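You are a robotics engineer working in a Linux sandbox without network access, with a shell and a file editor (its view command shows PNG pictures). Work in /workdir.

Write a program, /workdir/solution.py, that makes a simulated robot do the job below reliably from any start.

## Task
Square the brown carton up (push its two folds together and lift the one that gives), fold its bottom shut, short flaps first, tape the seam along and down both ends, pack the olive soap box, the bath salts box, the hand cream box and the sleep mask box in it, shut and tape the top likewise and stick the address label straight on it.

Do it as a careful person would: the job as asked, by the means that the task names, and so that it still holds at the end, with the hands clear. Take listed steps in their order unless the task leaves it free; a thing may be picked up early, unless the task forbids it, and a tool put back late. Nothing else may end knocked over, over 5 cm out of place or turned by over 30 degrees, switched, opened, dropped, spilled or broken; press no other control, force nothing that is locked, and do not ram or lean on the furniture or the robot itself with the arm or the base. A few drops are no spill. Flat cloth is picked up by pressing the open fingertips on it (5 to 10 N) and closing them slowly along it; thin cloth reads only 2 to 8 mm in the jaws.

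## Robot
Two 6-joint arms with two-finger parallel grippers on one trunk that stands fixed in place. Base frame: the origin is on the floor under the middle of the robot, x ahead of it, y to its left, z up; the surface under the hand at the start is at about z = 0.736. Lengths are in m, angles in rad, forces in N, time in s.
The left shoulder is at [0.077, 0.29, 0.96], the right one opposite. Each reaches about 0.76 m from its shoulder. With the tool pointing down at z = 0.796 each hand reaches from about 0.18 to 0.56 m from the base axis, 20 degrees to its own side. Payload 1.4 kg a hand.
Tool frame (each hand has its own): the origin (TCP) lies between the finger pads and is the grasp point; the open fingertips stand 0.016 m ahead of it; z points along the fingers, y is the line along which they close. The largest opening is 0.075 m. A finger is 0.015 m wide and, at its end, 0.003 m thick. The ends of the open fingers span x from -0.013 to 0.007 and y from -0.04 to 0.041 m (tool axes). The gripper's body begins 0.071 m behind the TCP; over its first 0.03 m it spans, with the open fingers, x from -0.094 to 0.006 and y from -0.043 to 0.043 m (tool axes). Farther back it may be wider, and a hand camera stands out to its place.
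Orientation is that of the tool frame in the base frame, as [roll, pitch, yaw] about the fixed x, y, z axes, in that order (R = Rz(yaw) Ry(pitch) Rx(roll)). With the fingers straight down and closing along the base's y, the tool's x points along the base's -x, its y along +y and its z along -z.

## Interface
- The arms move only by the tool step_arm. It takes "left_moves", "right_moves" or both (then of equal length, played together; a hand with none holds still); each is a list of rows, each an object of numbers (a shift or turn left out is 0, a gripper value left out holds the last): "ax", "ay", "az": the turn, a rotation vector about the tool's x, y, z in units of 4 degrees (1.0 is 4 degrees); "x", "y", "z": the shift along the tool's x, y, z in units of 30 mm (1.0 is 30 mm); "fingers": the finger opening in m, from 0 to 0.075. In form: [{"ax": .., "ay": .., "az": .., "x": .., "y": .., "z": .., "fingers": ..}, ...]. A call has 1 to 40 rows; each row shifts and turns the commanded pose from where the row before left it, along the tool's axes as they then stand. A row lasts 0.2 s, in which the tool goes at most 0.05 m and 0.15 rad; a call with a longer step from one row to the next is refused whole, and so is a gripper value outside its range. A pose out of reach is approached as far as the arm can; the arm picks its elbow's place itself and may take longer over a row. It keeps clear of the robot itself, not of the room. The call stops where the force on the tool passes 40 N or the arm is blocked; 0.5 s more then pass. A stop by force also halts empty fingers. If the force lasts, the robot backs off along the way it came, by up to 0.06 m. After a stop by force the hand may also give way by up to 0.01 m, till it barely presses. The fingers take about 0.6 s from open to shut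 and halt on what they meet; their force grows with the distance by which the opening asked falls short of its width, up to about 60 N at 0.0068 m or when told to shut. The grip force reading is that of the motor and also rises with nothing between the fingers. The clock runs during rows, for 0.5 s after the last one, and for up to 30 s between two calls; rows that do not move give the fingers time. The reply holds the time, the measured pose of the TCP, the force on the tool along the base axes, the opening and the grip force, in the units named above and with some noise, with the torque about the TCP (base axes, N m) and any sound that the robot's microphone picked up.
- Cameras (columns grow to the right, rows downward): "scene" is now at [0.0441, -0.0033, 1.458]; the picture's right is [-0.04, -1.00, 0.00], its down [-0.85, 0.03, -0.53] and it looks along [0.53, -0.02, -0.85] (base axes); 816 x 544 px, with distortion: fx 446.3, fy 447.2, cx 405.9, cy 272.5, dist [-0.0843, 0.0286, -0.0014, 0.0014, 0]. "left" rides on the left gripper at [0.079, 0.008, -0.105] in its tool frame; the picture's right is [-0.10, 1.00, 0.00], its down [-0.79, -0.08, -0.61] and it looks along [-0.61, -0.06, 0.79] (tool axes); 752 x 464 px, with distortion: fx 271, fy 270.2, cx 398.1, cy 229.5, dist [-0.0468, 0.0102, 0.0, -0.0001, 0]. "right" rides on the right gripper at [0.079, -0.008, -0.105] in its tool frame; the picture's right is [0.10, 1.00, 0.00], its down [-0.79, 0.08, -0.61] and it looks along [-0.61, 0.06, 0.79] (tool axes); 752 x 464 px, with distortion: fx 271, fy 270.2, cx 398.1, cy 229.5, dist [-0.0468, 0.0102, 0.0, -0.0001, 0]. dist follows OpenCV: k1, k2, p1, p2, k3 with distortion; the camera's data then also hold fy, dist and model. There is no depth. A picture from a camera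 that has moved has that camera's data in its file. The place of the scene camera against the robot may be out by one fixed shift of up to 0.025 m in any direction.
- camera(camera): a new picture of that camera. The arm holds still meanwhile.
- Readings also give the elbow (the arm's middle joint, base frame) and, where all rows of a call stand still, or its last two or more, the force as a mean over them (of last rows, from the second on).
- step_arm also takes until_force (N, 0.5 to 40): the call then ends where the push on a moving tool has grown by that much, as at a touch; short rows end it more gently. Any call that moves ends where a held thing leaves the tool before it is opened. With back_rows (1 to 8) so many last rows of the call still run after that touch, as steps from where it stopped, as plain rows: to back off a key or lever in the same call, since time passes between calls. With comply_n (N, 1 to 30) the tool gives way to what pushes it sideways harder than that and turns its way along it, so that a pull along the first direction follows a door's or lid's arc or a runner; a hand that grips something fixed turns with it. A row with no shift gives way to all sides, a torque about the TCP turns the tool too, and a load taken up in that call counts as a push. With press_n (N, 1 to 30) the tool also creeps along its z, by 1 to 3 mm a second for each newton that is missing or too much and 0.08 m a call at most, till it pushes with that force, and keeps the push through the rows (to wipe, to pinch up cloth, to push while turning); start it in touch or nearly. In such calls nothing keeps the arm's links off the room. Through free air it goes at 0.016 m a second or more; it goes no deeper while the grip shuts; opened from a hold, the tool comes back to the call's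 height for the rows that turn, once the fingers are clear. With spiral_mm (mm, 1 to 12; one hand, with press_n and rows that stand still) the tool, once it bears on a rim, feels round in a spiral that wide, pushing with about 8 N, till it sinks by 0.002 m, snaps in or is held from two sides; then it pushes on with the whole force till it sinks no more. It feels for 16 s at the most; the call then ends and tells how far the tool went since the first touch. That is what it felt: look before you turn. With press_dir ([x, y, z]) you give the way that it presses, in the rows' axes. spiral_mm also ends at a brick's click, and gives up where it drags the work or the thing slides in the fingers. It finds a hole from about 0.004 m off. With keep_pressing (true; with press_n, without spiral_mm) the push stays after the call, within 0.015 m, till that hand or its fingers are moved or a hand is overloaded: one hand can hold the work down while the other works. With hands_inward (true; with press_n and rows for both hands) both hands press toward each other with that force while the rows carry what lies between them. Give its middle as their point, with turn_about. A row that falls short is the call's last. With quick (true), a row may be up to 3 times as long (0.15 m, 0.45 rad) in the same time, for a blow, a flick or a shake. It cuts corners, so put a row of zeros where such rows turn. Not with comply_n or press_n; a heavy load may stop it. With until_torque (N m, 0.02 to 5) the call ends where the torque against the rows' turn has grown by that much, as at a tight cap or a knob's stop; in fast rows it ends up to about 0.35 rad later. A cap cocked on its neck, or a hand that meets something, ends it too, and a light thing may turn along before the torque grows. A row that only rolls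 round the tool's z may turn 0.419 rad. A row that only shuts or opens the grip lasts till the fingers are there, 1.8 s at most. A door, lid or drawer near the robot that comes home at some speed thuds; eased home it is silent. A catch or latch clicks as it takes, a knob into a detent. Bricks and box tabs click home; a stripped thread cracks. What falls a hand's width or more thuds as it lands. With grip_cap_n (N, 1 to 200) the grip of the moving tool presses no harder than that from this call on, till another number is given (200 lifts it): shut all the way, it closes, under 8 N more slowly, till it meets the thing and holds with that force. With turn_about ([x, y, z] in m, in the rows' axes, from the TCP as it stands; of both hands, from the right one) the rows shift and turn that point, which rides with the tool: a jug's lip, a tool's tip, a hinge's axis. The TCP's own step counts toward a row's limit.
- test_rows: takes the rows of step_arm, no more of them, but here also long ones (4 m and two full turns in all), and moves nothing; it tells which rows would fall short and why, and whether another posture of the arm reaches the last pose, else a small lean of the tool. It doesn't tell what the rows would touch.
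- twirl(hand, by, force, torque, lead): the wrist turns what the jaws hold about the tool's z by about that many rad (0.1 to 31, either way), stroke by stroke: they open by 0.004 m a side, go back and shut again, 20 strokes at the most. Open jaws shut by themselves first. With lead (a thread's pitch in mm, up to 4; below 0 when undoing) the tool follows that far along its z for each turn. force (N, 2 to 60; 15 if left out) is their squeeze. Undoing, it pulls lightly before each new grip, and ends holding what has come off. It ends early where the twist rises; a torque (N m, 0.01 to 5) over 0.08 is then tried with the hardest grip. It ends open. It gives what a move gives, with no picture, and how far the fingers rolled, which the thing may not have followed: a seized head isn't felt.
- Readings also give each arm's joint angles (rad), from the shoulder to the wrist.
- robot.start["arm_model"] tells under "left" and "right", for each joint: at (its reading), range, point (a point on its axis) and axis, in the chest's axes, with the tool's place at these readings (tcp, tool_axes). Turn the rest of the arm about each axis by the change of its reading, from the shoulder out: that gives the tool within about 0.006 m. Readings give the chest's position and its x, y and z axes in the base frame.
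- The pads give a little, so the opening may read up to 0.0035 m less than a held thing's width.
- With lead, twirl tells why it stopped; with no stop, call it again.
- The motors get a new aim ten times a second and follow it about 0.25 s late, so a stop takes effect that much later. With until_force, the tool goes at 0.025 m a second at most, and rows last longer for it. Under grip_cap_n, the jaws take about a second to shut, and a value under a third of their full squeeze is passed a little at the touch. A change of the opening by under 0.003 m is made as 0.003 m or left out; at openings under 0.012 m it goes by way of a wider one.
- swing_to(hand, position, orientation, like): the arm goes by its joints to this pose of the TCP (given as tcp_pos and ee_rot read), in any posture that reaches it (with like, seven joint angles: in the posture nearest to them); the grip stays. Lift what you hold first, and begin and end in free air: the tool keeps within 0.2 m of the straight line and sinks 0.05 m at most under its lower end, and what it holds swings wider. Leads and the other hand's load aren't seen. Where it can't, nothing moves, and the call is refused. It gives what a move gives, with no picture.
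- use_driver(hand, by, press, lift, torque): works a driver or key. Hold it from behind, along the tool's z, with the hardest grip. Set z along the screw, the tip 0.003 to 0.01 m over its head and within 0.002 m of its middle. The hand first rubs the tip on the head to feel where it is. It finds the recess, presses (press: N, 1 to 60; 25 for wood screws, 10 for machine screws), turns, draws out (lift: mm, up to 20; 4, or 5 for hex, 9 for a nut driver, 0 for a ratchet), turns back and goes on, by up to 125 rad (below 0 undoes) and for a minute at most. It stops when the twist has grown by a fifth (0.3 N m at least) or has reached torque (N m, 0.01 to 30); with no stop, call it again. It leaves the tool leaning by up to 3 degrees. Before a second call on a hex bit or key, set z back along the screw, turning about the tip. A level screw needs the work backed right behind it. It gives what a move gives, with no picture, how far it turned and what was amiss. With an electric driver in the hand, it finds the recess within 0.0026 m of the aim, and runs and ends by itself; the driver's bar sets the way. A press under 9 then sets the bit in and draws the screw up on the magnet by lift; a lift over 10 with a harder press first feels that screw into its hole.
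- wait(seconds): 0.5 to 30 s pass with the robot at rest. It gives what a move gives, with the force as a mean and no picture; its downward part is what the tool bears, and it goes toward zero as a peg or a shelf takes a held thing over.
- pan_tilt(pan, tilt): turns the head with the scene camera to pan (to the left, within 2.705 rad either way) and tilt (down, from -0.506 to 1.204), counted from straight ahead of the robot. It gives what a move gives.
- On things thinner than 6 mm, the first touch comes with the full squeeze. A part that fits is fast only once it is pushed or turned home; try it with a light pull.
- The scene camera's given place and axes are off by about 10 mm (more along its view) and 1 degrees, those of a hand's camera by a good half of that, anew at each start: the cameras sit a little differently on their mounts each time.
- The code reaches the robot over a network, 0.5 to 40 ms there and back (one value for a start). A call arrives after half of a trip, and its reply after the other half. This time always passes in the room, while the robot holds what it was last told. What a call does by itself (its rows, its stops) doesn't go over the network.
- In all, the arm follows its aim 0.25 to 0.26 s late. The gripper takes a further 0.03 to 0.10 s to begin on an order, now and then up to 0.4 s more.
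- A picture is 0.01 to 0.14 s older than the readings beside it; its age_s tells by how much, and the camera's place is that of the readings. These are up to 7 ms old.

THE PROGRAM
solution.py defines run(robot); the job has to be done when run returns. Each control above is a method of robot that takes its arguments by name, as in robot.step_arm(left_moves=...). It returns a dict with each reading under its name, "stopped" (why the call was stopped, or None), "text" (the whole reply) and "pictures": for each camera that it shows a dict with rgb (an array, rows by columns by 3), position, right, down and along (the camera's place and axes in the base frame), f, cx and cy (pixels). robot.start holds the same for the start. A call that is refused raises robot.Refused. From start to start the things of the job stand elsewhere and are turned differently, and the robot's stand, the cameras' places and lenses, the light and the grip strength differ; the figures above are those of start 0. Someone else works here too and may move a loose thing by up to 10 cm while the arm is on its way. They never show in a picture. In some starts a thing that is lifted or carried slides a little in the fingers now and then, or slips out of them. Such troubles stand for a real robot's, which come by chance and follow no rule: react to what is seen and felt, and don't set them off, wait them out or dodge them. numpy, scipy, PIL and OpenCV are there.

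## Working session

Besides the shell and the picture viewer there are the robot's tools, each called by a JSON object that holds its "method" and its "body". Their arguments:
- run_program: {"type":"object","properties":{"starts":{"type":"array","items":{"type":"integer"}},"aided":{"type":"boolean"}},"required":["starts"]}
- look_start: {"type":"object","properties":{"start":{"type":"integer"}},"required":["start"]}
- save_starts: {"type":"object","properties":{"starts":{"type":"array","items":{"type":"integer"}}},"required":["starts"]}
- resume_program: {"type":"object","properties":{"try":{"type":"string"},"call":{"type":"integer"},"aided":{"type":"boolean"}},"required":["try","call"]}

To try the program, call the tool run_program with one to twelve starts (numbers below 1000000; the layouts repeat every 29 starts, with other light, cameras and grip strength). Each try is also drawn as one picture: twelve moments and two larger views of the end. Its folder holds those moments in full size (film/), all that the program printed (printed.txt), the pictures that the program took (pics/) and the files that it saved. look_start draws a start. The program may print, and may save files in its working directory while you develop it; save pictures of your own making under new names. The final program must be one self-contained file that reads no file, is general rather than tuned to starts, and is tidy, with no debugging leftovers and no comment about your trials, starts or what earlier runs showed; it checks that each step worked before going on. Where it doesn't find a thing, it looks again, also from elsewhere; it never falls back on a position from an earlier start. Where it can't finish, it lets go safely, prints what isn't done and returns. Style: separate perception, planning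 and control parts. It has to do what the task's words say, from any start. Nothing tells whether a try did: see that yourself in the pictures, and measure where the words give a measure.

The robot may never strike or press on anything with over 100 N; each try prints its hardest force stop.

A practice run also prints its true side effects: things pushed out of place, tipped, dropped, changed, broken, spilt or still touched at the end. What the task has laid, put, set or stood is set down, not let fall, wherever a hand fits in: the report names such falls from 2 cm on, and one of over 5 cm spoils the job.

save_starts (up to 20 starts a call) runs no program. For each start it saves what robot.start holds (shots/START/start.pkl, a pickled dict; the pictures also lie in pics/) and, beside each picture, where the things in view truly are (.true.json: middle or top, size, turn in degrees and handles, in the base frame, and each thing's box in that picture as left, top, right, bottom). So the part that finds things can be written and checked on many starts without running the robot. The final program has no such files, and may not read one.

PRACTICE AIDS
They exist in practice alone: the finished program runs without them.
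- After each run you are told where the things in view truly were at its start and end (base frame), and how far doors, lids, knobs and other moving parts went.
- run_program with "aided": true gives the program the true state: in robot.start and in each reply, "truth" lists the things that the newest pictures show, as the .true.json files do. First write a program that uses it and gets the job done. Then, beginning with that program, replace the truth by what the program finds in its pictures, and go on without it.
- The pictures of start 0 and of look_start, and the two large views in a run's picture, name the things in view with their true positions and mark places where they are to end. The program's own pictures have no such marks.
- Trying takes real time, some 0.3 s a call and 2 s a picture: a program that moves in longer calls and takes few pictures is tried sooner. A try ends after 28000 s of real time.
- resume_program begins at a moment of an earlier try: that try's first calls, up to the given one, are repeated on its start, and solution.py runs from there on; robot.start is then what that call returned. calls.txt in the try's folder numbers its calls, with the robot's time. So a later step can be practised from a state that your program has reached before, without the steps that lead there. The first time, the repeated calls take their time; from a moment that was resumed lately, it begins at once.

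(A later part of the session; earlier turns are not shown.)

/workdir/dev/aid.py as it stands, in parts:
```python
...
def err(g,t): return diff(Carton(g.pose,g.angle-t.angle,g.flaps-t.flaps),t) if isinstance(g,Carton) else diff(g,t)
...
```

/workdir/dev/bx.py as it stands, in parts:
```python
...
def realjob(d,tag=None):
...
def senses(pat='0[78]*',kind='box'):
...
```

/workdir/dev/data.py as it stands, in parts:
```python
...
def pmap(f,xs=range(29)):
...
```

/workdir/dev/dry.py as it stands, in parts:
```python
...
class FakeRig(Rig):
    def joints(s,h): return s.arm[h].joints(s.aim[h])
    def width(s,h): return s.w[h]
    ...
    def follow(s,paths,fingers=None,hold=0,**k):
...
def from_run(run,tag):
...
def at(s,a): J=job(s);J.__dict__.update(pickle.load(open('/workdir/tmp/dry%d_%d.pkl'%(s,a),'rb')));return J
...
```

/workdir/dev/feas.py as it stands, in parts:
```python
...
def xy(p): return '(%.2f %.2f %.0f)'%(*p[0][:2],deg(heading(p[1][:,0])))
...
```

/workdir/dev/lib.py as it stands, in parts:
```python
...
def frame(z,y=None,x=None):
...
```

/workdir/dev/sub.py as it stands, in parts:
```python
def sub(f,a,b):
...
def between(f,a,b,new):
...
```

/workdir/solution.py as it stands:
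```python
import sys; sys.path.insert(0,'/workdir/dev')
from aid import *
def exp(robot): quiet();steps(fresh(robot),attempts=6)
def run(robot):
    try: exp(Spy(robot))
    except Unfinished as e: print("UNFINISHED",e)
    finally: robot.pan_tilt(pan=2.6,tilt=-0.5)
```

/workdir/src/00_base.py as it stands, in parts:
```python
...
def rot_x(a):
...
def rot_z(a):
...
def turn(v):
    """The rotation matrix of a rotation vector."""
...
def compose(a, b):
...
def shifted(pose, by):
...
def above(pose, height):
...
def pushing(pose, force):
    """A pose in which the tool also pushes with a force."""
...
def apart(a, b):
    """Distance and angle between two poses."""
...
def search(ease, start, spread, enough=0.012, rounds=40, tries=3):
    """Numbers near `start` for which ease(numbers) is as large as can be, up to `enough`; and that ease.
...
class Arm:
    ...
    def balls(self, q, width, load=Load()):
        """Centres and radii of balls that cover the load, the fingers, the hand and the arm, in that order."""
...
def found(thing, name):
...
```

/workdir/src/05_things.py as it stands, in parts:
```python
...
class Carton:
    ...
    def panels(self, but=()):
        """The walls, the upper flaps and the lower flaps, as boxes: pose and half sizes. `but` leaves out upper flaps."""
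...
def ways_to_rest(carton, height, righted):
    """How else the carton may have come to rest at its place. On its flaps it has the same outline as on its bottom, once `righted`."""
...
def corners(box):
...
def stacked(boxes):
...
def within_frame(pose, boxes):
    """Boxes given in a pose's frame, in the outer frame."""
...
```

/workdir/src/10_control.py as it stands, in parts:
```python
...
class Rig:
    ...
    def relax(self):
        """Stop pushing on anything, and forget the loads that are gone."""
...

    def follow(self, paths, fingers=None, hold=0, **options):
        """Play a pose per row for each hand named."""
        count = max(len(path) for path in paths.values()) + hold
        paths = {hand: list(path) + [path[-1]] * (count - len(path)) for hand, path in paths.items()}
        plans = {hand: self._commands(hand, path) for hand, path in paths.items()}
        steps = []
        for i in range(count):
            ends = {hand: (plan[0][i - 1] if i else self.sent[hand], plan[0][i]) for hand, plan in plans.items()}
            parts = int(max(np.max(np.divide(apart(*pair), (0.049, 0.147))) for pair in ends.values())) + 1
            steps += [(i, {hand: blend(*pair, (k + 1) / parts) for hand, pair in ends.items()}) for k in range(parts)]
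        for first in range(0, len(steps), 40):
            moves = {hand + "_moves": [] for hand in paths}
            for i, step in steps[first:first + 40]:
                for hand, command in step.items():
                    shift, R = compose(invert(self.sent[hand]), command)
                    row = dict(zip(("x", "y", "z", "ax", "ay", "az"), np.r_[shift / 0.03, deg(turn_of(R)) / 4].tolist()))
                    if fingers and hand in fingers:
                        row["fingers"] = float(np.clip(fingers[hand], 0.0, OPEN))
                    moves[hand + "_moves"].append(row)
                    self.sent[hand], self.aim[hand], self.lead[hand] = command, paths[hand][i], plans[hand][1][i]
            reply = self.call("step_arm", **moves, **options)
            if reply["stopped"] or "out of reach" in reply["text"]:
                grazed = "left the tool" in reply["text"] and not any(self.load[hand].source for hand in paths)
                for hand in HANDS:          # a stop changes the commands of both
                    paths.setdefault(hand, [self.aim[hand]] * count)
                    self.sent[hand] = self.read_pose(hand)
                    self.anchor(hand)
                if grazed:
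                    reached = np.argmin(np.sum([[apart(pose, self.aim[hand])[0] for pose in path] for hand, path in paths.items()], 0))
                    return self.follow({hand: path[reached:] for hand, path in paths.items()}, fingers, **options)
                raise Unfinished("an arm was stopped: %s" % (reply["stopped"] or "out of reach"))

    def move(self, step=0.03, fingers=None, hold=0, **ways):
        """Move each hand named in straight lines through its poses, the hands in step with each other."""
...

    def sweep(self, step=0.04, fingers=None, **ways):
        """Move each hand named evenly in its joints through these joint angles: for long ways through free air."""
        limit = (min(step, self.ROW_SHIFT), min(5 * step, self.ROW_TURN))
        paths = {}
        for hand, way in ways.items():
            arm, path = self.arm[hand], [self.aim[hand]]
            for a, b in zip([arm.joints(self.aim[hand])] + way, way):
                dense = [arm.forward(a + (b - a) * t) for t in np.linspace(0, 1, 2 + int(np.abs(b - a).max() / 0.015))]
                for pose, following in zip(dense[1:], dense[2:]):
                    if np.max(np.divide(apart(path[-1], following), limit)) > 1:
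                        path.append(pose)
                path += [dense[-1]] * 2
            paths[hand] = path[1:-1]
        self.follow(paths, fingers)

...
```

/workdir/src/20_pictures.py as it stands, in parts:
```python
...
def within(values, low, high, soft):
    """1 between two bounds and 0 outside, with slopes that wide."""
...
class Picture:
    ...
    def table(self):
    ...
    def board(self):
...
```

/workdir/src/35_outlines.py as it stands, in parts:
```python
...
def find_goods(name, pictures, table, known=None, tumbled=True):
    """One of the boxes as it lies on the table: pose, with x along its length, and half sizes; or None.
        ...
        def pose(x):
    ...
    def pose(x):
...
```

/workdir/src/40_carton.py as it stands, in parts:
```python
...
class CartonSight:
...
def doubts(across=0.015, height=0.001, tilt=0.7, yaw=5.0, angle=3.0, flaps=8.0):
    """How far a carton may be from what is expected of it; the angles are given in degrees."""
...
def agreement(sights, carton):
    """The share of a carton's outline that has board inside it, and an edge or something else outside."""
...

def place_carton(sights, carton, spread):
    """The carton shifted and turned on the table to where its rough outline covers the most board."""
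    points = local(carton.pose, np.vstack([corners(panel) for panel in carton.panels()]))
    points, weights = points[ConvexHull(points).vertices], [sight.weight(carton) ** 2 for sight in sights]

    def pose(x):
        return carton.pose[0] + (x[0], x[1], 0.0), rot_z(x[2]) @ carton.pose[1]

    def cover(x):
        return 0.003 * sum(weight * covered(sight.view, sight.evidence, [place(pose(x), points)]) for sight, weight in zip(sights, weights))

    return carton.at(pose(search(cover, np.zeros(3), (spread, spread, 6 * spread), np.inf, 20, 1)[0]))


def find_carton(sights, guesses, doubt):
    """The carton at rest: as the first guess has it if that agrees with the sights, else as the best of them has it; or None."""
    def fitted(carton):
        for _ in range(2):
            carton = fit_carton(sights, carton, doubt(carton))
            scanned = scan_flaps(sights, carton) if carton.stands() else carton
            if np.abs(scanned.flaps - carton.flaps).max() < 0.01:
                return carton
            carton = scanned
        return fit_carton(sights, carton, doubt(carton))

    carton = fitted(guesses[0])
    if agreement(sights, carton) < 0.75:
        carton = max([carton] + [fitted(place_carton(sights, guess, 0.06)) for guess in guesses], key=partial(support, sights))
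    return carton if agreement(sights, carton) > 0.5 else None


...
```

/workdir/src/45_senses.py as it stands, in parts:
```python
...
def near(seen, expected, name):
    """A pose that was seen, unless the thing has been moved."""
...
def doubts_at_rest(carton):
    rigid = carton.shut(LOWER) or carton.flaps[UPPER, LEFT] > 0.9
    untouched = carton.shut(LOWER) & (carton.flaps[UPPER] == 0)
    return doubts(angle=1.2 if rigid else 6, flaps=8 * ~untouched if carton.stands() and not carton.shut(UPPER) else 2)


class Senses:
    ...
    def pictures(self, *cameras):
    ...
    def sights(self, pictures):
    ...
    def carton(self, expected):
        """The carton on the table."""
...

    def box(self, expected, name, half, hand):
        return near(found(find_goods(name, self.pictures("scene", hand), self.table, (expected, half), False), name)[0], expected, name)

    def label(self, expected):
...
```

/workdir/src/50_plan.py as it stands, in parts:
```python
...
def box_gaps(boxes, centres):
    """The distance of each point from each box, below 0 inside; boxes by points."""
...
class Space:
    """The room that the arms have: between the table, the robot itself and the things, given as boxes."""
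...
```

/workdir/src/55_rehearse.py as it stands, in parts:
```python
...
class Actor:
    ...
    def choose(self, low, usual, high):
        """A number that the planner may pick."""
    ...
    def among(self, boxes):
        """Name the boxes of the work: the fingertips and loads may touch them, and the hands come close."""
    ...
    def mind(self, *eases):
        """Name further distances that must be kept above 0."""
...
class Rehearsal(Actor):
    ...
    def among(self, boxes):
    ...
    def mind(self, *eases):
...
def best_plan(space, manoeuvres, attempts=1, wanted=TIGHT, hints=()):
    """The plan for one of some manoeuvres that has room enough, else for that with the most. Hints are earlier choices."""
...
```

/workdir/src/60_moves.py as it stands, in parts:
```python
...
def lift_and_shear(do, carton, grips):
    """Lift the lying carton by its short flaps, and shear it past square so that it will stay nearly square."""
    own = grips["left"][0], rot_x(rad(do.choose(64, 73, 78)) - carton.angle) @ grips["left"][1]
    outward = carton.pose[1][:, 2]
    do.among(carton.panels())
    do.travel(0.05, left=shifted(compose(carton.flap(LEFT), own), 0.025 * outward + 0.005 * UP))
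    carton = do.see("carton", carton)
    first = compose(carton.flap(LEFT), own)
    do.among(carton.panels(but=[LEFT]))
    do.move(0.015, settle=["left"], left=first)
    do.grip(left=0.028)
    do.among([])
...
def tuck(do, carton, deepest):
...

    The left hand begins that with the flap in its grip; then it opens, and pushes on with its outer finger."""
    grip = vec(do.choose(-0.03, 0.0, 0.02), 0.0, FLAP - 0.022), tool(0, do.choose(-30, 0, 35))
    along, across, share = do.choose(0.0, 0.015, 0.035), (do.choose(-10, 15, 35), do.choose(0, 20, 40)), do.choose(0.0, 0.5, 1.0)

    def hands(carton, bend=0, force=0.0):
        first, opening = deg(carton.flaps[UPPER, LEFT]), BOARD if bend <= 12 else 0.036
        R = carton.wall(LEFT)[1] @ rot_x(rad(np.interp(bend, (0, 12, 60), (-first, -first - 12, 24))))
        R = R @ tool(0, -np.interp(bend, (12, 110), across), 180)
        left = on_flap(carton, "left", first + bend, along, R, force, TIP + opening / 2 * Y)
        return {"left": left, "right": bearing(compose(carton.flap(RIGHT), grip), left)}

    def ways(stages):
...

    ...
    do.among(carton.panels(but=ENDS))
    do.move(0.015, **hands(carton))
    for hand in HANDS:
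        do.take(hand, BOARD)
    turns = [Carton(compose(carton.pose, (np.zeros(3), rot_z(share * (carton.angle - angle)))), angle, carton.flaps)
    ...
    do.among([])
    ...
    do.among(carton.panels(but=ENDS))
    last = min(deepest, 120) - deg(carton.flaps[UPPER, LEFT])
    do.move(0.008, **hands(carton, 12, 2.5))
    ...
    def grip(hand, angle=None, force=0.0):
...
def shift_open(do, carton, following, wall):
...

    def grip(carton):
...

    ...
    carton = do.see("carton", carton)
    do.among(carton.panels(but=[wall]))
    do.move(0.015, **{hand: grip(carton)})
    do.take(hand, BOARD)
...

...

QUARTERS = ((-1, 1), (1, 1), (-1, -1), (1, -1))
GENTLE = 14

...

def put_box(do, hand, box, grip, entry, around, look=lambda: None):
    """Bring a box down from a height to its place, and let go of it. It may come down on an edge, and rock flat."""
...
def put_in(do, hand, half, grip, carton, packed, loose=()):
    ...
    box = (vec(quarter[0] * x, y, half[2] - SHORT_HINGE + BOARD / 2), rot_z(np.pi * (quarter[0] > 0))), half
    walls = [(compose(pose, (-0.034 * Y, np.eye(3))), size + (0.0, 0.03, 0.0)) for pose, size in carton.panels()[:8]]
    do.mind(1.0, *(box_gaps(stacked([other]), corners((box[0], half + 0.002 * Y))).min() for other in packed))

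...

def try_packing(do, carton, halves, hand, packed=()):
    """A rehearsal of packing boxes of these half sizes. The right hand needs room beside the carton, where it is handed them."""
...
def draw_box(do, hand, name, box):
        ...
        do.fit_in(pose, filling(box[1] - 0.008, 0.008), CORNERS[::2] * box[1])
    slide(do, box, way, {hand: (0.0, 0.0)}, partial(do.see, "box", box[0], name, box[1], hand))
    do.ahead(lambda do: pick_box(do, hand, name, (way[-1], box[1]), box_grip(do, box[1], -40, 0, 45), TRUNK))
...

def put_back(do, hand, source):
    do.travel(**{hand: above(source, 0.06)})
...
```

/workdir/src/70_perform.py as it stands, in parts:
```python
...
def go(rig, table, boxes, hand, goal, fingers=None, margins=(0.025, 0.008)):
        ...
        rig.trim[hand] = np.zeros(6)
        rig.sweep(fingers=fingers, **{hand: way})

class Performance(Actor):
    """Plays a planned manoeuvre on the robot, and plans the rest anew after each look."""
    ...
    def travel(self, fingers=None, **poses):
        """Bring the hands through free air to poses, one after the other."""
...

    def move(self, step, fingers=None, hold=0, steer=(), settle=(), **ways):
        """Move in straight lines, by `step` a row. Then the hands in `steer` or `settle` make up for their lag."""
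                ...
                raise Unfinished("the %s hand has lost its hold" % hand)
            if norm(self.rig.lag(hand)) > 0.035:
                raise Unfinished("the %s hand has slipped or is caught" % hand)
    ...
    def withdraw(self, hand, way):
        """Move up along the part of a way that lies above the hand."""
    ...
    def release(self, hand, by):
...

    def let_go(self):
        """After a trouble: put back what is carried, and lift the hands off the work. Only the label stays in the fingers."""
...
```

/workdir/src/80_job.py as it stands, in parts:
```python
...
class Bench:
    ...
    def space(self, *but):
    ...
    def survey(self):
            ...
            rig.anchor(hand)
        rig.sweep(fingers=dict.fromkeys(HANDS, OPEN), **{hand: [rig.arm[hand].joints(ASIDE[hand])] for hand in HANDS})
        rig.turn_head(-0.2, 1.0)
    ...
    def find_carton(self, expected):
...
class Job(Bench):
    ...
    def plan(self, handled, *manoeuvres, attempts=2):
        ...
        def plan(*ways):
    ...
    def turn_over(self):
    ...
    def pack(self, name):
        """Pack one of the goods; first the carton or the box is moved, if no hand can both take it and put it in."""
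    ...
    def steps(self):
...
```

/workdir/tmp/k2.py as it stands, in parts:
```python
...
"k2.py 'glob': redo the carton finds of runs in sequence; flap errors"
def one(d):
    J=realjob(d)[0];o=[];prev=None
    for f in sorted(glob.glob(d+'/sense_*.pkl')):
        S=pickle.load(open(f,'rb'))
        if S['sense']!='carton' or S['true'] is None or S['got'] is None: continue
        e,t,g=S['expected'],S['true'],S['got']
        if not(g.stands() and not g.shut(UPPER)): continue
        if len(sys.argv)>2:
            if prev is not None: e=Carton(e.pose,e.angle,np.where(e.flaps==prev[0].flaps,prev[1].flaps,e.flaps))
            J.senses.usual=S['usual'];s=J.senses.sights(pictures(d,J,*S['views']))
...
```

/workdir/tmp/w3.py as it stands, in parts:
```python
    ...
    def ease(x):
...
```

```bash
cd /workdir && ls tmp/dry*_4.pkl | wc -l; cat dev/sub.py; cat > tmp/c4.py <<'E'
"dry packing: true gaps of camera, wrist and body to the carton"
import sys;sys.path.insert(0,'dev')
from dry import *
import dry
G=[]
_rel=Performance.release
def rel(s,hand,by):
    _rel(s,hand,by)
    if s.plan.manoeuvre.func.__name__=='pack':
        c=s.plan.manoeuvre.keywords['carton'];arm=s.rig.arm[hand];C,R=arm.balls(arm.joints(s.rig.aim[hand]),s.rig.width(hand))
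        P=[(compose(pose, (-0.034 * Y, np.eye(3))), size + (0.0, 0.034, 0.0)) for pose, size in c.panels()[:8]]
        g=(box_gaps(stacked(P),C)-R).min(0)*1000
        p=s.plan.within(s.plan.space)
        G.append('%s e%.0f f%.0f b%.0f c%.0f w%.0f'%(hand[0],p.ease()*1000,g[:20].min(),g[20:32].min(),g[32:37].min(),g[37:].min()))
Performance.release=rel
def one(s):
    G.clear();DONE.clear();J=at(s,4);end='';t=time.process_time()
    try:
        for n in GOODS: J.pack(n)
    except Unfinished as e: end='FAIL %s'%e
    print(s,' | '.join(G),' '.join('%s*%d'%(k,DONE.count(k)) for k in('shift_open','move_box','draw_box') if k in DONE),end,'%.0fs'%(time.process_time()-t),flush=True)
pmap(one,eval(sys.argv[1]))
E
time python3 tmp/c4.py "range(29)"
```

```text
27
def sub(f,a,b):
    import glob
    f=glob.glob('/workdir/src/%s*'%f)[0] if '/' not in f else f
    s=open(f).read();assert a in s,(f,a);open(f,'w').write(s.replace(a,b))
def between(f,a,b,new):
    import glob
    f=glob.glob('/workdir/src/%s*'%f)[0] if '/' not in f else f
    s=open(f).read();i=s.index(a);j=s.index(b,i+1) if b else len(s);open(f,'w').write(s[:i]+new+s[j:])
1 r e8 f-5 b18 c-0 w11 | r e11 f-5 b18 c-0 w1 | r e12 f1 b9 c-0 w5 | r e12 f-4 b13 c-0 w-0 shift_open*1 move_box*2  23s
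0 r e11 f-5 b22 c-1 w19 | r e11 f-5 b20 c-0 w14 | r e12 f-2 b9 c-0 w5 | r e11 f-5 b14 c-0 w-1 shift_open*1 move_box*3  36s
3 l e4 f-9 b15 c-8 w-8 | l e11 f-5 b18 c13 w16 | l e5 f-2 b3 c-7 w-7 | l e7 f-1 b6 c29 w-1 move_box*1  11s
4 r e11 f-5 b23 c-0 w20 | r e11 f-5 b20 c-1 w0 | r e12 f-1 b9 c-0 w7 | r e5 f-4 b14 c-7 w-7 move_box*3  16s
2 r e11 f-5 b22 c-0 w11 | r e11 f-5 b19 c-0 w12 | r e12 f-1 b8 c-0 w6 | r e12 f-4 b12 c-0 w-0 shift_open*1 move_box*4 draw_box*1  46s
5 r e11 f-5 b23 c-1 w19 | r e11 f-4 b20 c-0 w3 | r e12 f-4 b7 c-0 w9 | r e7 f-4 b14 c-5 w-4 move_box*4  24s
6  shift_open*1 move_box*1 FAIL the arms have no room for it 23s
8 r e11 f-5 b21 c-0 w10 | r e7 f-6 b18 c-1 w9 | r e12 f-1 b10 c-0 w3 | r e12 f-4 b10 c-0 w1 shift_open*1 move_box*3  31s
10 r e11 f-5 b23 c-0 w12 | r e11 f-5 b21 c-0 w13 | r e10 f-0 b10 c7 w2 | r e11 f-5 b13 c-1 w-0 shift_open*1 move_box*2  29s
11 l e8 f-6 b17 c-4 w-2 | l e10 f-6 b9 c27 w2 | l e3 f-3 b2 c-9 w-9 | l e5 f1 b7 c32 w-3 move_box*2  30s
13 l e5 f-5 b21 c-2 w-2 | l e10 f-4 b22 c2 w26 | l e2 f-3 b8 c-7 w-7 | l e10 f-5 b11 c29 w-0   12s
14 l e7 f-6 b22 c-5 w-4 | l e10 f-6 b7 c30 w-1 | l e4 f-3 b7 c-8 w-8 | l e4 f1 b5 c35 w-6 move_box*2  15s
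12 r e11 f-5 b21 c-0 w13 | r e11 f-5 b19 c-0 w5 | r e12 f1 b9 c-0 w3 | r e10 f-4 b15 c-2 w-2 shift_open*1 move_box*4 draw_box*1  70s
15 r e7 f-5 b21 c-3 w11 | r e11 f-5 b20 c-0 w7 | r e4 f-0 b10 c-4 w-2 | r e4 f-5 b13 c-3 w-3 shift_open*1 move_box*2  26s
16 l e8 f-2 b25 c-4 w-2 | l e10 f-6 b10 c25 w3 | l e3 f-7 b-3 c-9 w-9 | l e5 f-4 b5 c33 w-4 move_box*3  29s
18 l e4 f-10 b16 c-8 w-8 | l e9 f-6 b7 c30 w-1 | l e4 f-6 b3 c-7 w-8 | l e4 f4 b4 c32 w-5 move_box*1  18s
17  shift_open*1 move_box*1 FAIL the right arm has no free way 45s
19  shift_open*1 move_box*1 FAIL the arms have no room for it 25s
20  shift_open*1 move_box*1 FAIL the arms have no room for it 28s
21  shift_open*1 move_box*1 FAIL the arms have no room for it 25s
22  shift_open*1 FAIL there is no room for it 34s
23 l e4 f-8 b18 c-7 w-7 | l e9 f-7 b9 c29 w-0 | l e4 f-4 b6 c-8 w-8 | l e4 f3 b4 c32 w-4 move_box*2  28s
24  shift_open*1 move_box*1 FAIL the arms have no room for it 23s
25 r e11 f-5 b20 c-0 w14 | r e11 f-5 b17 c-0 w1 | r e12 f-0 b9 c3 w6 | r e7 f-4 b14 c-5 w-5 move_box*3  23s
26  shift_open*1 move_box*1 FAIL the arms have no room for it 27s
27 l e4 f-10 b16 c-8 w-7 | l e11 f-5 b20 c7 w22 | l e5 f-4 b4 c-7 w-7 | l e9 f-6 b8 c30 w-2 move_box*3 draw_box*1  39s
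28 r e11 f-5 b22 c-0 w18 | r e10 f-5 b20 c0 w0 | r e11 f1 b9 c-0 w5 | r e5 f-4 b11 c-5 w-5 move_box*3  31smultiprocessing.pool.RemoteTraceback: 
"""
Traceback (most recent call last):
  File "/workdir/tmp/c4.py", line 17, in one
    G.clear();DONE.clear();J=at(s,4);end='';t=time.process_time()
                             ~~^^^^^
  File "/workdir/dev/dry.py", line 38, in at
    def at(s,a): J=job(s);J.__dict__.update(pickle.load(open('/workdir/tmp/dry%d_%d.pkl'%(s,a),'rb')));return J
                                                        ~~~~^^^^^^^^^^^^^^^^^^^^^^^^^^^^^^^^^^^^^^^^
FileNotFoundError: [Errno 2] No such file or directory: '/workdir/tmp/dry7_4.pkl'
"""

The above exception was the direct cause of the following exception:

Traceback (most recent call last):
  File "/workdir/tmp/c4.py", line 22, in <module>
    pmap(one,eval(sys.argv[1]))
    ~~~~^^^^^^^^^^^^^^^^^^^^^^^
  File "/workdir/dev/data.py", line 14, in pmap
    with mp.Pool(2) as p: return p.map(f,xs,1)
                                 ~~~~~^^^^^^^^
FileNotFoundError: [Errno 2] No such file or directory: '/workdir/tmp/dry7_4.pkl'

real	6m34.476s
user	12m48.125s
sys	0m1.106s
```

```bash
cd /workdir && cat > tmp/e.py <<'E'
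import sys;sys.path.insert(0,'/workdir/dev')
from sub import *
sub('60',"""    walls = [(compose(pose, (-0.034 * Y, np.eye(3))), size + (0.0, 0.03, 0.0)) for pose, size in carton.panels()[:8]]
""","""    walls = [(compose(pose, (-(0.034 if index < 4 else 0.03) * Y, np.eye(3))), size + 0.03 * Y) for index, (pose, size) in enumerate(carton.panels()[:8])]
""")
E
python3 tmp/e.py
python3 - <<'E'
s=open('/workdir/tmp/c4.py').read()
s=s[:s.index('def one')]+'''def one(d):
    G.clear();DONE.clear();J=from_run(d,'3');end='';t=time.process_time()
    try:
        J.turn_over();c=xy(J.carton.pose)
        for n in GOODS: J.pack(n)
    except Unfinished as e: end='FAIL %s'%e
    print(d[9:],c,' | '.join(G),' '.join('%s*%d'%(k,DONE.count(k)) for k in('shift_open','move_box','draw_box') if k in DONE),end,'%.0fs'%(time.process_time()-t),flush=True)
pmap(one,[f.split('/')[1] for f in sorted(glob.glob('runs/%s/job_3.pkl'%sys.argv[1]))])
'''
open('/workdir/tmp/c4.py','w').write(s)
E
time python3 tmp/c4.py "09[68]*"
```

```text
69 (0.45 -0.20 -95) r e9 f-3 b23 c3 w16 | r e9 f-3 b22 c1 w1 | r e11 f-0 b9 c3 w4 | r e4 f-0 b17 c-4 w-3 move_box*4 draw_box*1  57s
70 (0.44 -0.21 -95) r e9 f-3 b20 c3 w16 | r e8 f-4 b20 c1 w1 | r e11 f-0 b8 c19 w5 | r e5 f-1 b16 c-3 w-2 move_box*4 draw_box*1  81s
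73 (0.44 -0.20 -94) r e9 f-3 b22 c3 w17 | r e8 f-3 b21 c0 w1 | r e10 f-3 b8 c3 w3 | r e4 f-1 b16 c-3 w-3 move_box*4  59s
80 (0.40 -0.18 -97) r e9 f-2 b18 c3 w22 | r e8 f-2 b25 c1 w1 | r e8 f-0 b12 c0 w0 | r e3 f-6 b14 c-5 w-5 move_box*4  49s
82 (0.39 -0.04 -109) l e2 f-9 b15 c-6 w-6 | l e9 f-3 b17 c11 w18 | l e1 f12 b20 c-7 w-7 | l e4 f2 b17 c17 w3 move_box*2  61s
81 (0.42 -0.19 -97) r e10 f-2 b20 c3 w21 | r e6 f-5 b20 c-2 w-2 | r e12 f-1 b10 c4 w4 | r e3 f-3 b16 c-5 w-5 move_box*4  81s
83 (0.39 -0.21 -97) r e9 f-3 b21 c3 w16 | r e6 f-6 b17 c-0 w-0 | r e11 f-0 b9 c4 w4 | r e4 f-0 b17 c-4 w-4 move_box*4  33s
84 (0.40 -0.20 -93) r e10 f-2 b19 c3 w19 | r e8 f-4 b21 c1 w1 | r e8 f-2 b9 c2 w2 | r e5 f-4 b15 c-3 w-3 move_box*3  32s
86 (0.40 -0.21 -97) r e9 f-3 b20 c3 w18 | r e7 f-5 b20 c0 w0 | r e12 f-0 b10 c4 w4 | r e4 f-1 b18 c-3 w-4 move_box*4  41s
85 (0.37 -0.22 -95) r e9 f-3 b24 c3 w20 | r e8 f-4 b23 c-0 w1 | r e2 f-1 b10 c6 w4 | r e4 f-3 b18 c-4 w-4 move_box*2 draw_box*1  45s
88 (0.39 -0.20 -88) r e8 f-5 b20 c3 w11 | r e8 f-4 b19 c1 w1 | r e6 f-2 b7 c2 w2 | r e6 f-3 b14 c-2 w-2 move_box*3  29s
100 (0.42 -0.16 -96) r e10 f-2 b21 c3 w14 | r e10 f-2 b23 c3 w21 | r e11 f0 b11 c3 w3 | r e5 f-7 b13 c-0 w-0 shift_open*1 move_box*4  50s
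89 (0.47 -0.14 -92) r e9 f-3 b19 c3 w14 | r e10 f-2 b23 c3 w18 | r e7 f0 b11 c1 w1 | r e9 f-3 b13 c3 w3 shift_open*1 move_box*4 draw_box*1  72s
90 (0.42 -0.18 -96) r e6 f-3 b22 c2 w18 | r e6 f-6 b18 c-2 w-1 | r e12 f0 b10 c4 w5 | r e2 f-1 b12 c-6 w-6 move_box*4  56s
91 (0.40 -0.21 -95) r e10 f-2 b19 c3 w22 | r e6 f-6 b19 c-0 w-0 | r e11 f-0 b11 c5 w4 | r e4 f-4 b17 c-4 w-4 move_box*2  28s
92 (0.43 -0.20 -98) r e10 f-2 b21 c3 w22 | r e8 f-4 b22 c-0 w-0 | r e11 f-0 b11 c3 w3 | r e3 f-3 b18 c-5 w-5 move_box*4  41s
93 (0.41 -0.19 -95) r e9 f-3 b22 c3 w18 | r e5 f-5 b19 c-2 w-0 | r e11 f-1 b9 c3 w3 | r e3 f-6 b8 c-5 w-5 move_box*4  52s
94 (0.40 -0.20 -98) r e9 f-3 b21 c3 w17 | r e6 f-3 b20 c-1 w-1 | r e12 f1 b10 c4 w5 | r e3 f-3 b13 c-5 w-5 move_box*3  42s
95 (0.40 -0.19 -89) r e9 f-3 b22 c2 w16 | r e5 f-5 b19 c-2 w1 | r e10 f-0 b9 c4 w4 | r e5 f-2 b15 c-3 w-3 move_box*3  46s
96 (0.37 -0.21 -93) r e9 f-3 b22 c4 w17 | r e6 f-4 b20 c0 w0 | r e11 f-0 b9 c16 w4 | r e4 f-1 b17 c-4 w-4 move_box*4  40s
97 (0.44 -0.21 -97) r e10 f-2 b21 c3 w21 | r e9 f-3 b23 c1 w1 | r e7 f-1 b10 c25 w3 | r e4 f-2 b18 c-4 w-4 move_box*3  61s
98 (0.44 -0.14 -96) r e9 f-3 b22 c3 w12 | r e10 f-2 b22 c3 w16 | r e11 f-2 b8 c3 w3 | r e6 f-4 b13 c-2 w-1 shift_open*1 move_box*4  62s
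Still running in the background as job /tmp/bash_jobs.1000/3ac5b6465a22 (pid 7313).
```

```bash
cd /workdir && cat > tmp/e.py <<'E'
import sys;sys.path.insert(0,'/workdir/dev')
from sub import *
# packing
sub('60','QUARTERS = ((-1, 1), (1, 1), (-1, -1), (1, -1))\n','')
between('60','def put_box(','def try_packing(','''def put_box(do, hand, box, grip, entry, around, look=None):
    """Bring a box down from a height to its place, or to that which a look then gives. It may come down on an edge, and rock flat."""
    tilt, shift = rad(do.choose(-26, 0, 26)), vec(do.choose(-0.04, 0.0, 0.04), do.choose(-0.04, 0.0, 0.04), entry)
    sway = rad([do.choose(-25, 0, 25), do.choose(-25, 0, 25), 0.0])

    def way_to(goal):
        point, R = compose(goal, compose(((0.003 + abs(tilt) * box[1][1]) * UP, rot_x(tilt)), grip))
        return [(point + shift * (t * t, t * t, t), turn(t * t * sway) @ R) for t in (1.0, 0.75, 0.5, 0.3, 0.15, 0.0)]

    do.among(around)
    do.travel(**{hand: way_to(box[0])[0]})
    way = way_to(look() if look else box[0])
    try:
        do.move(0.015, settle=[hand], within=0.018, **{hand: way[:3]})
        do.move(0.01, steer=[hand], **{hand: way[3:]})
        do.move(0.01, **{hand: pushing(way[-1], -1.5 * UP)})
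        do.release(hand, 0.009)
    finally:
        do.withdraw(hand, way[-2::-1])
        do.among(around)


def put_in(do, hand, half, grip, carton, packed, loose=()):
    """Set a box down in the next quarter of the carton; it and those packed before are given in the carton's frame.

    The far row goes close to its wall, and gives way up to that when the fingers bring the near row."""
    row = 1 if len(packed) < 2 else -1
    end = -np.sign(packed[-1][0][0][0]) if len(packed) % 2 else row * SIDE[hand]
    x = half[0] + do.choose(0.003, 0.008, 0.015)
    y = SHORT / 2 - half[1] - do.choose(0.007, 0.009, 0.012) if row > 0 else do.choose(-0.04, -0.025, -0.005)
    box = (vec(end * x, y, half[2] - SHORT_HINGE + BOARD / 2), rot_z(np.pi * (end > 0))), half
    do.mind(1.0, *(box_gaps(stacked([other]), corners((box[0], half + 0.002 * Y))).min() for other in packed))

    def look():
        """From here on the hand keeps within the walls, which the fingers may brush, and within the flaps."""
        seen = do.see("carton", carton)
        do.among([(compose(pose, (-(0.03 + BOARD * (index < 4)) * Y, np.eye(3))), size + 0.03 * Y) for index, (pose, size) in enumerate(seen.panels()[:8])]
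                 + within_frame(seen.pose, [(shifted(pose, 0.008 * Y * (pose[0][1] > 0)), size) for pose, size in packed]))
        return compose(seen.pose, box[0])

    put_box(do, hand, within_frame(carton.pose, [box])[0], grip, 0.19, carton.panels() + list(loose), look)
    return box


''')
sub('55','hold=0, steer=(), settle=(), **ways','hold=0, steer=(), settle=(), within=0.0, **ways')
sub('70','hold=0, steer=(), settle=(), **ways','hold=0, steer=(), settle=(), within=0.035, **ways')
sub('70','norm(self.rig.lag(hand)) > 0.035','norm(self.rig.lag(hand)) > within')
sub('45',"return doubts(angle=1.2 if rigid else 6, flaps=","return doubts(height=0.0002 if untouched.all() else 0.001, angle=1.2 if rigid else 6,\n                  flaps=")
# hidden box
sub('45','''    def box(self, expected, name, half, hand):
        return near(found(find_goods(name, self.pictures("scene", hand), self.table, (expected, half), False), name)[0], expected, name)
''','''    def box(self, expected, name, half, hand, may_be_hidden=False):
        box = find_goods(name, self.pictures("scene", hand), self.table, (expected, half), False)
        return expected if may_be_hidden and not box else near(found(box, name)[0], expected, name)
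''')
sub('60','partial(do.see, "box", box[0], name, box[1], hand))','partial(do.see, "box", box[0], name, box[1], hand, True))')
# shift_open
sub('60','''    do.among(carton.panels(but=[wall]))
    do.move(0.015, **{hand: grip(carton)})''','''    do.among(carton.panels())
    do.move(0.015, **{hand: grip(carton)})''')
# tuck
sub('60','''    The left hand begins that with the flap in its grip; then it opens, and pushes on with its outer finger."""''','''    While that flap is upright, the left hand has it in its grip; then it opens, and pushes on with its outer finger."""''')
sub('60','''do.choose(0.0, 0.5, 1.0)

    def hands(carton, bend=0, force=0.0):
        first, opening = deg(carton.flaps[UPPER, LEFT]), BOARD if bend <= 12 else 0.036
''','''do.choose(0.0, 0.5, 1.0)
    upright = carton.flaps[UPPER, LEFT] < rad(20)

    def hands(carton, bend=0, force=0.0):
        first = deg(carton.flaps[UPPER, LEFT])
        first, bend = (first, bend) if upright else (0, max(bend, first - 15, 13))
        opening = BOARD if bend <= 12 else 0.036
''')
sub('60','''    do.move(0.015, **hands(carton))
    for hand in HANDS:
''','''    do.move(0.015, **hands(carton))
    for hand in HANDS if upright else ["right"]:
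''')
sub('60','last = min(deepest, 120) - deg(carton.flaps[UPPER, LEFT])','last = min(deepest, 120) - upright * deg(carton.flaps[UPPER, LEFT])')
# put_back
between('60','def put_back(',None,'''def put_back(do, hand, pose, work):
    """Bring a hand's load back to where it was taken."""
    do.among(work)
    do.travel(**{hand: shifted(pose, vec(do.choose(-0.04, 0.0, 0.04), do.choose(-0.04, 0.0, 0.04), do.choose(0.02, 0.06, 0.07)))})
    do.move(0.012, **{hand: above(pose, 0.002)})
''')
between('70','    def let_go(',None,'''    def recover(self, manoeuvre, hand, pose):
        plan = best_plan(Space(self.rig, self.plan.space.table, self.plan.space.things), [partial(manoeuvre, hand=hand, pose=pose, work=self.work)])
        with suppress(Unfinished):
            plan.manoeuvre(Performance(self.rig, self.senses, plan))

    def let_go(self):
        """After a trouble: put back what is carried, and lift the hands off the work. Only the label stays in the fingers."""
        rig = self.rig
        with suppress(Unfinished):
            rig.relax()
        for hand, load in sorted(rig.load.items(), key=lambda item: item[1].weight):
            if load.weight:
                self.recover(put_back, hand, load.source)
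            with suppress(Unfinished):
                if rig.width(hand) > BOARD / 3:
                    self.release(hand, 0.025)
            if apart(rig.aim[hand], WATCH[hand])[0] > 0.05:
                self.recover(back_off, hand, rig.aim[hand])
''')
# fingers narrow late
sub('70','''        rig.sweep(fingers=fingers, **{hand: way})''','''        rig.sweep(fingers=fingers, **{hand: way})''')
sub('10','''    def follow(self, paths, fingers=None, hold=0, **options):
        """Play a pose per row for each hand named."""''','''    def follow(self, paths, fingers=None, hold=0, late=False, **options):
        """Play a pose per row for each hand named. The fingers go to their openings at once, or `late` on the way."""''')
sub('10','if fingers and hand in fingers:','if fingers and hand in fingers and (i > count - 4 or not late):')
sub('10','for hand, path in paths.items()}, fingers, **options)','for hand, path in paths.items()}, fingers, 0, late, **options)')
sub('10','''            paths[hand] = path[1:-1]
        self.follow(paths, fingers)''','''            paths[hand] = path[1:-1]
        self.follow(paths, fingers, late=any(opening < self.width(hand) for hand, opening in fingers.items()))''')
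sub('10','def sweep(self, step=0.04, fingers=None, **ways):','def sweep(self, fingers, step=0.04, **ways):')
sub('10','''for long ways through free air."""''','''for long ways through free air.

        The fingers close only at the end, when nothing is between them any more."""''')
sub('70','rig.sweep(fingers=fingers, **','rig.sweep(fingers, **')
sub('80','rig.sweep(fingers=dict.fromkeys(HANDS, OPEN), **','rig.sweep(dict.fromkeys(HANDS, OPEN), **')
E
python3 tmp/e.py; grep -n "sweep" src/* dev/aid.py dev/dry.py; python3 dev/lint.py; cat /tmp/bash_jobs.1000/3ac5b6465a22/stdout | tail -2; sed -n '/def covered/,/^def /p' src/35_outlines.py src/20_pictures.py
```

```text
src/10_control.py:207:    def sweep(self, fingers, step=0.04, **ways):
src/70_perform.py:16:        rig.sweep(fingers, **{hand: way})
src/80_job.py:56:        rig.sweep(dict.fromkeys(HANDS, OPEN), **{hand: [rig.arm[hand].joints(ASIDE[hand])] for hand in HANDS})
97 (0.44 -0.21 -97) r e10 f-2 b21 c3 w21 | r e9 f-3 b23 c1 w1 | r e7 f-1 b10 c25 w3 | r e4 f-2 b18 c-4 w-4 move_box*3  61s
98 (0.44 -0.14 -96) r e9 f-3 b22 c3 w12 | r e10 f-2 b22 c3 w16 | r e11 f-2 b8 c3 w3 | r e6 f-4 b13 c-2 w-1 shift_open*1 move_box*4  62s
def covered(view, image, parts):
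    """The sum of an image over the outline of some convex parts, given by their corners."""
    outlines = [np.clip(view.project(part), -500, 1500) for part in parts]
    pixels = np.vstack(outlines)
    (x0, y0), (x1, y1) = np.maximum(pixels.min(0), 0).astype(int), np.maximum(pixels.max(0) + 2, 0).astype(int)
    window = image[y0:y1, x0:x1]
    mask = np.zeros(window.shape, np.uint8)
    for outline in outlines if mask.size else ():
        cv2.fillConvexPoly(mask, cv2.convexHull(np.int32(8 * (outline - (x0, y0)) + 0.5)), 1, shift=3)
    return float(np.vdot(window, mask))


def facing(pictures, point, count):
```

```bash
cd /workdir && ps aux | grep c4.py | head; cat /tmp/bash_jobs.1000/3ac5b6465a22/stderr | tail -5; sleep 30; tail -1 /tmp/bash_jobs.1000/3ac5b6465a22/stdout
```

```text
agent     7362  0.0  0.0   4320  2640 ?        S    00:08   0:00 grep c4.py
99 (0.45 -0.21 -96) r e8 f-3 b21 c2 w16 | r e8 f-4 b21 c0 w0 | r e10 f0 b9 c25 w4 | r e5 f-1 b17 c-3 w-2 move_box*4 draw_box*1  96s
```

```bash
cd /workdir && cat > tmp/e.py <<'E'
import sys;sys.path.insert(0,'/workdir/dev')
from sub import *
sub('40','''    return carton.at(pose(search(cover, np.zeros(3), (spread, spread, 6 * spread), np.inf, 20, 1)[0]))''',
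'''    start = max(itertools.product(*(np.linspace(-most, most, 1 + 2 * int(reach / 0.08)) for most in (reach, 1.5 * reach, 4 * reach))), key=cover)
    return carton.at(pose(search(cover, start, (0.06, 0.06, 0.36), np.inf, 20, 1)[0]))''')
sub('40','''def place_carton(sights, carton, spread):
    """The carton shifted and turned on the table to where its rough outline covers the most board."""''','''def place_carton(sights, carton, reach):
    """The carton shifted and turned on the table to where its rough outline covers the most board; it may first leap so far."""''')
sub('40','''    if agreement(sights, carton) < 0.75:
        carton = max([carton] + [fitted(place_carton(sights, guess, 0.06)) for guess in guesses], key=partial(support, sights))
''','''    for reach, enough in ((0.0, 0.75), (0.33, 0.55)):
        if agreement(sights, carton) < enough:
            carton = max([carton] + [fitted(place_carton(sights, guess, reach)) for guess in guesses], key=partial(support, sights))
''')
E
python3 tmp/e.py; cat > tmp/c5.py <<'E'
import sys;sys.path.insert(0,'dev')
from bx import *
from aid import err
for f in sorted(glob.glob('runs/098_start95/sense_06[4-9]*.pkl'))[:2]:
    S=pickle.load(open(f,'rb'));d=os.path.dirname(f);J=realjob(d,'end')[0]
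    if S['sense']!='carton': continue
    a,b=S['views'];P=pictures(d,J,a,b)[:3];e=S['expected'];t=time.process_time()
    si=J.senses.sights(P);c=find_carton(si,[e]+ways_to_rest(e,J.table.height,J.righted),doubts_at_rest)
    print(f,xy(e.pose),xy(S['true'].pose),np.round(deg(S['true'].flaps)),c and (xy(c.pose),err(c,S['true']),agreement(si,c)),time.process_time()-t)
E
python3 tmp/c5.py; (time python3 tmp/c4.py "09[68]_start[89][0-3]") 2>&1
```

```text
runs/098_start95/sense_0662.pkl (0.42 -0.18 -65) (0.45 0.18 -121) [[-5. 85. 40. 87.]
 [90. 90. 90. 90.]] ('(0.45 0.18 -120)', 'd[-1  0 -4] r[1 0 1] th-1 up[ 5 -3 -2 -1] lo[0 0 0 0]', np.float64(0.5089881567584695)) 5.115630188
runs/098_start95/sense_0679.pkl (0.42 -0.18 -65) (0.45 0.18 -121) [[-5. 85. 40. 87.]
 [90. 90. 90. 90.]] ('(0.45 0.18 -120)', 'd[ 0 -1 -5] r[1 0 1] th-1 up[ 5 -3 -2 -1] lo[0 0 0 0]', np.float64(0.5070521779390752)) 5.3035900190000005
80 (0.41 -0.19 -97) r e10 f-2 b19 c3 w22 | r e7 f-3 b24 c-1 w-0 | r e2 f-8 b2 c-6 w-6 | r e4 f-7 b14 c-4 w-4 move_box*4  59s
81 (0.39 -0.07 -109) l e6 f-6 b8 c25 w3 | l e3 f-7 b18 c-5 w-5 | r e10 f-0 b10 c3 w3 | r e9 f-4 b14 c2 w2 shift_open*1 move_box*3  74s
82 (0.39 -0.03 -108) l e8 f-5 b16 c13 w16 | l e4 f-7 b17 c-4 w-3 | l e0 f12 b20 c-7 w-8 | l e4 f-0 b14 c28 w1 move_box*2  59s
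83 (0.39 -0.20 -99) r e9 f-3 b20 c3 w18 | r e6 f-6 b17 c-2 w-1 | r e2 f-5 b2 c-6 w-6 | r e6 f-5 b13 c-2 w-1 move_box*4  49s
91 (0.40 -0.21 -94) r e10 f-2 b19 c3 w22 | r e9 f-3 b24 c2 w2 | r e4 f0 b10 c-4 w-4 | r e6 f-6 b14 c-2 w-2 move_box*2  25s
90 (0.41 -0.19 -94) r e10 f-3 b21 c3 w17 | r e7 f-5 b19 c0 w1 | r e3 f-0 b8 c-5 w-5 | r e9 f-3 b13 c2 w1 move_box*4  35s
92 (0.43 -0.20 -96) r e10 f-2 b21 c3 w22 | r e5 f-7 b19 c-2 w-1 | r e3 f0 b11 c-5 w-5 | r e4 f-8 b13 c-2 w-2 move_box*4  40s
93 (0.41 -0.21 -96) r e10 f-2 b21 c3 w18 | r e8 f-3 b22 c-0 w2 | r e4 f-0 b8 c-4 w-4 | r e6 f-4 b13 c-2 w-2 move_box*4  42s

real	3m16.801s
user	6m21.435s
sys	0m1.536s
```

```bash
cd /workdir && cat > tmp/e.py <<'E'
import sys;sys.path.insert(0,'/workdir/dev')
from sub import *
sub('60','''    row = 1 if len(packed) < 2 else -1
    end = -np.sign(packed[-1][0][0][0]) if len(packed) % 2 else row * SIDE[hand]
''','''    end = -np.sign(packed[-1][0][0][0]) if len(packed) % 2 else SIDE[hand]
''')
sub('60','if row > 0 else do.choose(-0.04','if len(packed) < 2 else do.choose(-0.04')
E
python3 tmp/e.py; (time python3 tmp/c4.py "09[68]_start[89][1278]") 2>&1
```

```text
82 (0.39 -0.19 -97) r e9 f-3 b21 c3 w19 | r e5 f-7 b15 c-2 w-2 | r e12 f-0 b10 c4 w4 | r e3 f-4 b13 c-5 w-5 move_box*4  58s
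81 (0.42 -0.20 -97) r e9 f-3 b20 c4 w20 | r e7 f-4 b21 c0 w0 | r e11 f-0 b10 c11 w4 | r e3 f-5 b14 c-5 w-5 move_box*4  83s
88 (0.39 -0.20 -88) r e8 f-5 b20 c3 w11 | r e8 f-4 b19 c1 w1 | r e6 f-3 b7 c2 w2 | r e6 f-3 b14 c-2 w-2 move_box*3  28s
91 (0.40 -0.20 -95) r e10 f-2 b19 c3 w22 | r e10 f-2 b23 c2 w3 | r e9 f-1 b11 c3 w1 | r e4 f-2 b19 c-4 w-4 move_box*2  29s
92 (0.43 -0.20 -97) r e10 f-2 b21 c3 w22 | r e9 f-3 b24 c1 w1 | r e11 f-0 b11 c3 w3 | r e3 f-5 b16 c-5 w-5 move_box*4  40s
97 (0.43 -0.20 -96) r e10 f-2 b21 c3 w21 | r e8 f-4 b22 c1 w1 | r e8 f-1 b10 c26 w4 | r e4 f-2 b18 c-4 w-4 move_box*3  57s
98 (0.44 -0.19 -95) r e9 f-3 b22 c3 w16 | r e9 f-3 b21 c1 w1 | r e9 f-3 b7 c3 w3 | r e4 f-4 b14 c-4 w-3 move_box*4 draw_box*1  58s

real	3m5.750s
user	5m51.796s
sys	0m0.307s
```

```bash
cd /workdir && cat dev/mk.sh; grep -n "== step" runs/098_start97/log.txt; bash dev/mk.sh <<E
def exp(robot): steps(load(robot,'098_start97',8),8,8,attempts=3)
E
```

```text
#!/bin/bash
{ echo "import sys; sys.path.insert(0,'/workdir/dev')"; echo "from aid import *"; cat; cat <<'X'
def run(robot):
    try: exp(Spy(robot))
    except Unfinished as e: print("UNFINISHED",e)
    finally: robot.pan_tilt(pan=2.6,tilt=-0.5)
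X
} > /workdir/solution.py
python3 /workdir/dev/lint.py
1:== step 1 at call 54 t 105 cpu 23
6:== step 2 at call 167 t 329 cpu 94
26:== step 3 at call 309 t 576 cpu 119
30:== step 4 at call 370 t 719 cpu 173
32:== step 5 at call 397 t 763 cpu 177
34:== step 6 at call 422 t 808 cpu 182
45:== step 7 at call 519 t 1008 cpu 304
55:== step 8 at call 621 t 1179 cpu 326
74:== step end at call 757 t 1440 cpu 524
```

{"method": "resume_program", "body": {"try": "098_start97", "call": 618, "aided": true}}

```text
start 97: the program ran to its end; ended at 1524 s after 223 calls; force stops 0; side effects: none; picture: runs/099_start97/film.png
truly, at the start (base frame, m): brown carton middle [0.544, -0.253, 0.749], turned -115.0 degrees; olive soap box middle [0.485, 0.015, 0.763], turned -82.0 degrees; brown carton inside top [0.504, -0.234, 0.831], turned -115.0 degrees; bath salts box middle [0.456, 0.103, 0.768], turned -1.0 degrees; hand cream box middle [0.59, -0.003, 0.763], turned -83.0 degrees; sleep mask box middle [0.618, 0.153, 0.761], turned 133.0 degrees; address label middle [0.706, -0.002, 0.823], turned -76.0 degrees; brown carton front bottom flap middle [0.462, -0.215, 0.749], turned to 0.0 degrees (shut 90.0, open 0.0); brown carton left bottom flap middle [0.478, -0.189, 0.756], turned to 0.0 degrees (shut 90.0, open 0.0); brown carton back bottom flap middle [0.394, -0.359, 0.759], turned to 0.0 degrees (shut 90.0, open 0.0); brown carton left wall middle [0.557, -0.226, 0.756], turned to 2.0 degrees (shut 90.0, open 0.0); brown carton back wall middle [0.477, -0.398, 0.759], turned to 178.0 degrees (shut 90.0, open 0.0); brown carton left top flap middle [0.636, -0.263, 0.756], turned to 0.0 degrees (shut 90.0, open 0.0); brown carton front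 top flap middle [0.627, -0.292, 0.749], turned to 0.0 degrees (shut 90.0, open 0.0); twine spool middle [0.58, 0.261, 0.79], turned -96.0 degrees; brown carton back top flap middle [0.559, -0.437, 0.759], turned to 0.0 degrees (shut 90.0, open 0.0)
truly, at the end (base frame, m): brown carton middle [0.534, -0.152, 0.8], turned -51.0 degrees; sleep mask box middle [0.487, -0.249, 0.794], turned 127.0 degrees; address label middle [0.706, -0.002, 0.823], turned -76.0 degrees; red tape gun middle [0.482, -0.594, 0.777], turned 38.0 degrees; brown carton left top flap middle [0.426, -0.149, 0.849], turned to 86.8 degrees (shut 90.0, open 0.0); brown carton front top flap middle [0.514, -0.169, 0.882], turned to 39.3 degrees (shut 90.0, open 0.0); brown carton left wall middle [0.4, -0.118, 0.8], turned to 89.3 degrees (shut 90.0, open 0.0); brown carton back top flap middle [0.424, -0.244, 0.886], turned to 30.1 degrees (shut 90.0, open 0.0); note pad middle [0.466, -0.803, 0.753], turned -104.0 degrees; brown carton right top flap middle [0.516, -0.26, 0.85], turned to 85.8 degrees (shut 90.0, open 0.0); brown carton back wall middle [0.408, -0.257, 0.8], turned to 90.7 degrees (shut 90.0, open 0.0); brown carton right wall middle [0.542, -0.291, 0.8], turned to 89.3 degrees (shut 90.0, open 0.0); toilet roll middle [0.693, -0.835, 0.798], turned -66.0 degrees; label feeder middle [0.731, 0.004, 0.785], turned -76.0 degrees
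truly, parts that move: brown carton front bottom flap turns from 90 (shut) to 0 (open) degrees: 0 at the start, -3.7 to 90.3 on the way, 90 at the end; brown carton left bottom flap turns from 90 (shut) to 0 (open) degrees: 0 at the start, -39.7 to 129.7 on the way, 89.7 at the end; brown carton back bottom flap turns from 90 (shut) to 0 (open) degrees: 0 at the start, -1.3 to 90.3 on the way, 90 at the end; brown carton left wall turns from 90 (shut) to 0 (open) degrees: 2 at the start, 2 to 130.1 on the way, 89.3 at the end; brown carton back wall turns from 90 (shut) to 0 (open) degrees: 178 at the start, 49.9 to 178 on the way, 90.7 at the end; brown carton left top flap turns from 90 (shut) to 0 (open) degrees: 0 at the start, -4.1 to 107.4 on the way, 86.8 at the end; brown carton front top flap turns from 90 (shut) to 0 (open) degrees: 0 at the start, -1.5 to 72.6 on the way, 39.3 at the end; brown carton back top flap turns from 90 (shut) to 0 (open) degrees: 0 at the start, -2.6 to 67 on the way, 30.1 at the end
> #621 shift_open (0.47 -0.12 -86) 
> #636 tuck (0.47 -0.10 -85) 
> #657 fold (0.49 -0.16 -53) 
#677 carton d[-2 1 1] r[0 0 -1] th91 up[45 86 0 68] lo[87 90 89 90] ERR d[0 1 -1] r[0 0 0] th0 up[1 -2 1 -18] lo[-3 0 -1 1] ag0.86
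> #692 tape (0.48 -0.17 -57) 
#705 gun_grip d[0 0 0] r[0 1 0] ERR d[4 1 -6] r[0 -5 0]
#714 carton d[11 -10 2] r[0 0 4] th90 up[88 90 90 90] lo[87 90 89 90] ERR d[1 -2 -2] r[0 0 0] th-1 up[55 2 29 2] lo[0 1 0 0] ag0.78
  #718 heard: rip
  #729 heard: snap
Trouble with shutting and taping the top: the right hand has slipped or is caught.
> #745 tape (0.48 -0.18 -55) 
#748 gun d[-4 -2 0] r[0 0 -1] ERR d[-7 -3 0] r[0 0 -1]
#759 gun_grip d[-1 0 0] r[0 1 0] ERR d[4 0 -4] r[0 -4 0]
#768 carton d[9 -10 3] r[1 1 5] th90 up[87 90 89 90] lo[87 90 89 90] ERR d[1 -2 -3] r[0 1 0] th-1 up[56 2 21 1] lo[0 1 0 0] ag0.81
  #771 heard: rip
  #782 heard: snap
Trouble with shutting and taping the top: the right hand has slipped or is caught.
> #798 tape (0.48 -0.19 -53) 
#801 gun d[-2 -2 0] r[0 0 0] ERR d[-7 -3 0] r[0 0 -1]
#812 gun_grip d[0 0 0] r[0 -1 0] ERR d[6 0 -4] r[0 -2 0]
#820 carton d[7 -9 3] r[1 1 4] th90 up[87 90 88 90] lo[87 90 89 90] ERR d[1 -2 -3] r[0 1 1] th-1 up[57 2 18 1] lo[0 1 0 0] ag0.82
  #824 heard: rip
  #835 heard: snap
Trouble with shutting and taping the top: the right hand has slipped or is caught.
== step end at call 843 t 1521 cpu 45
```

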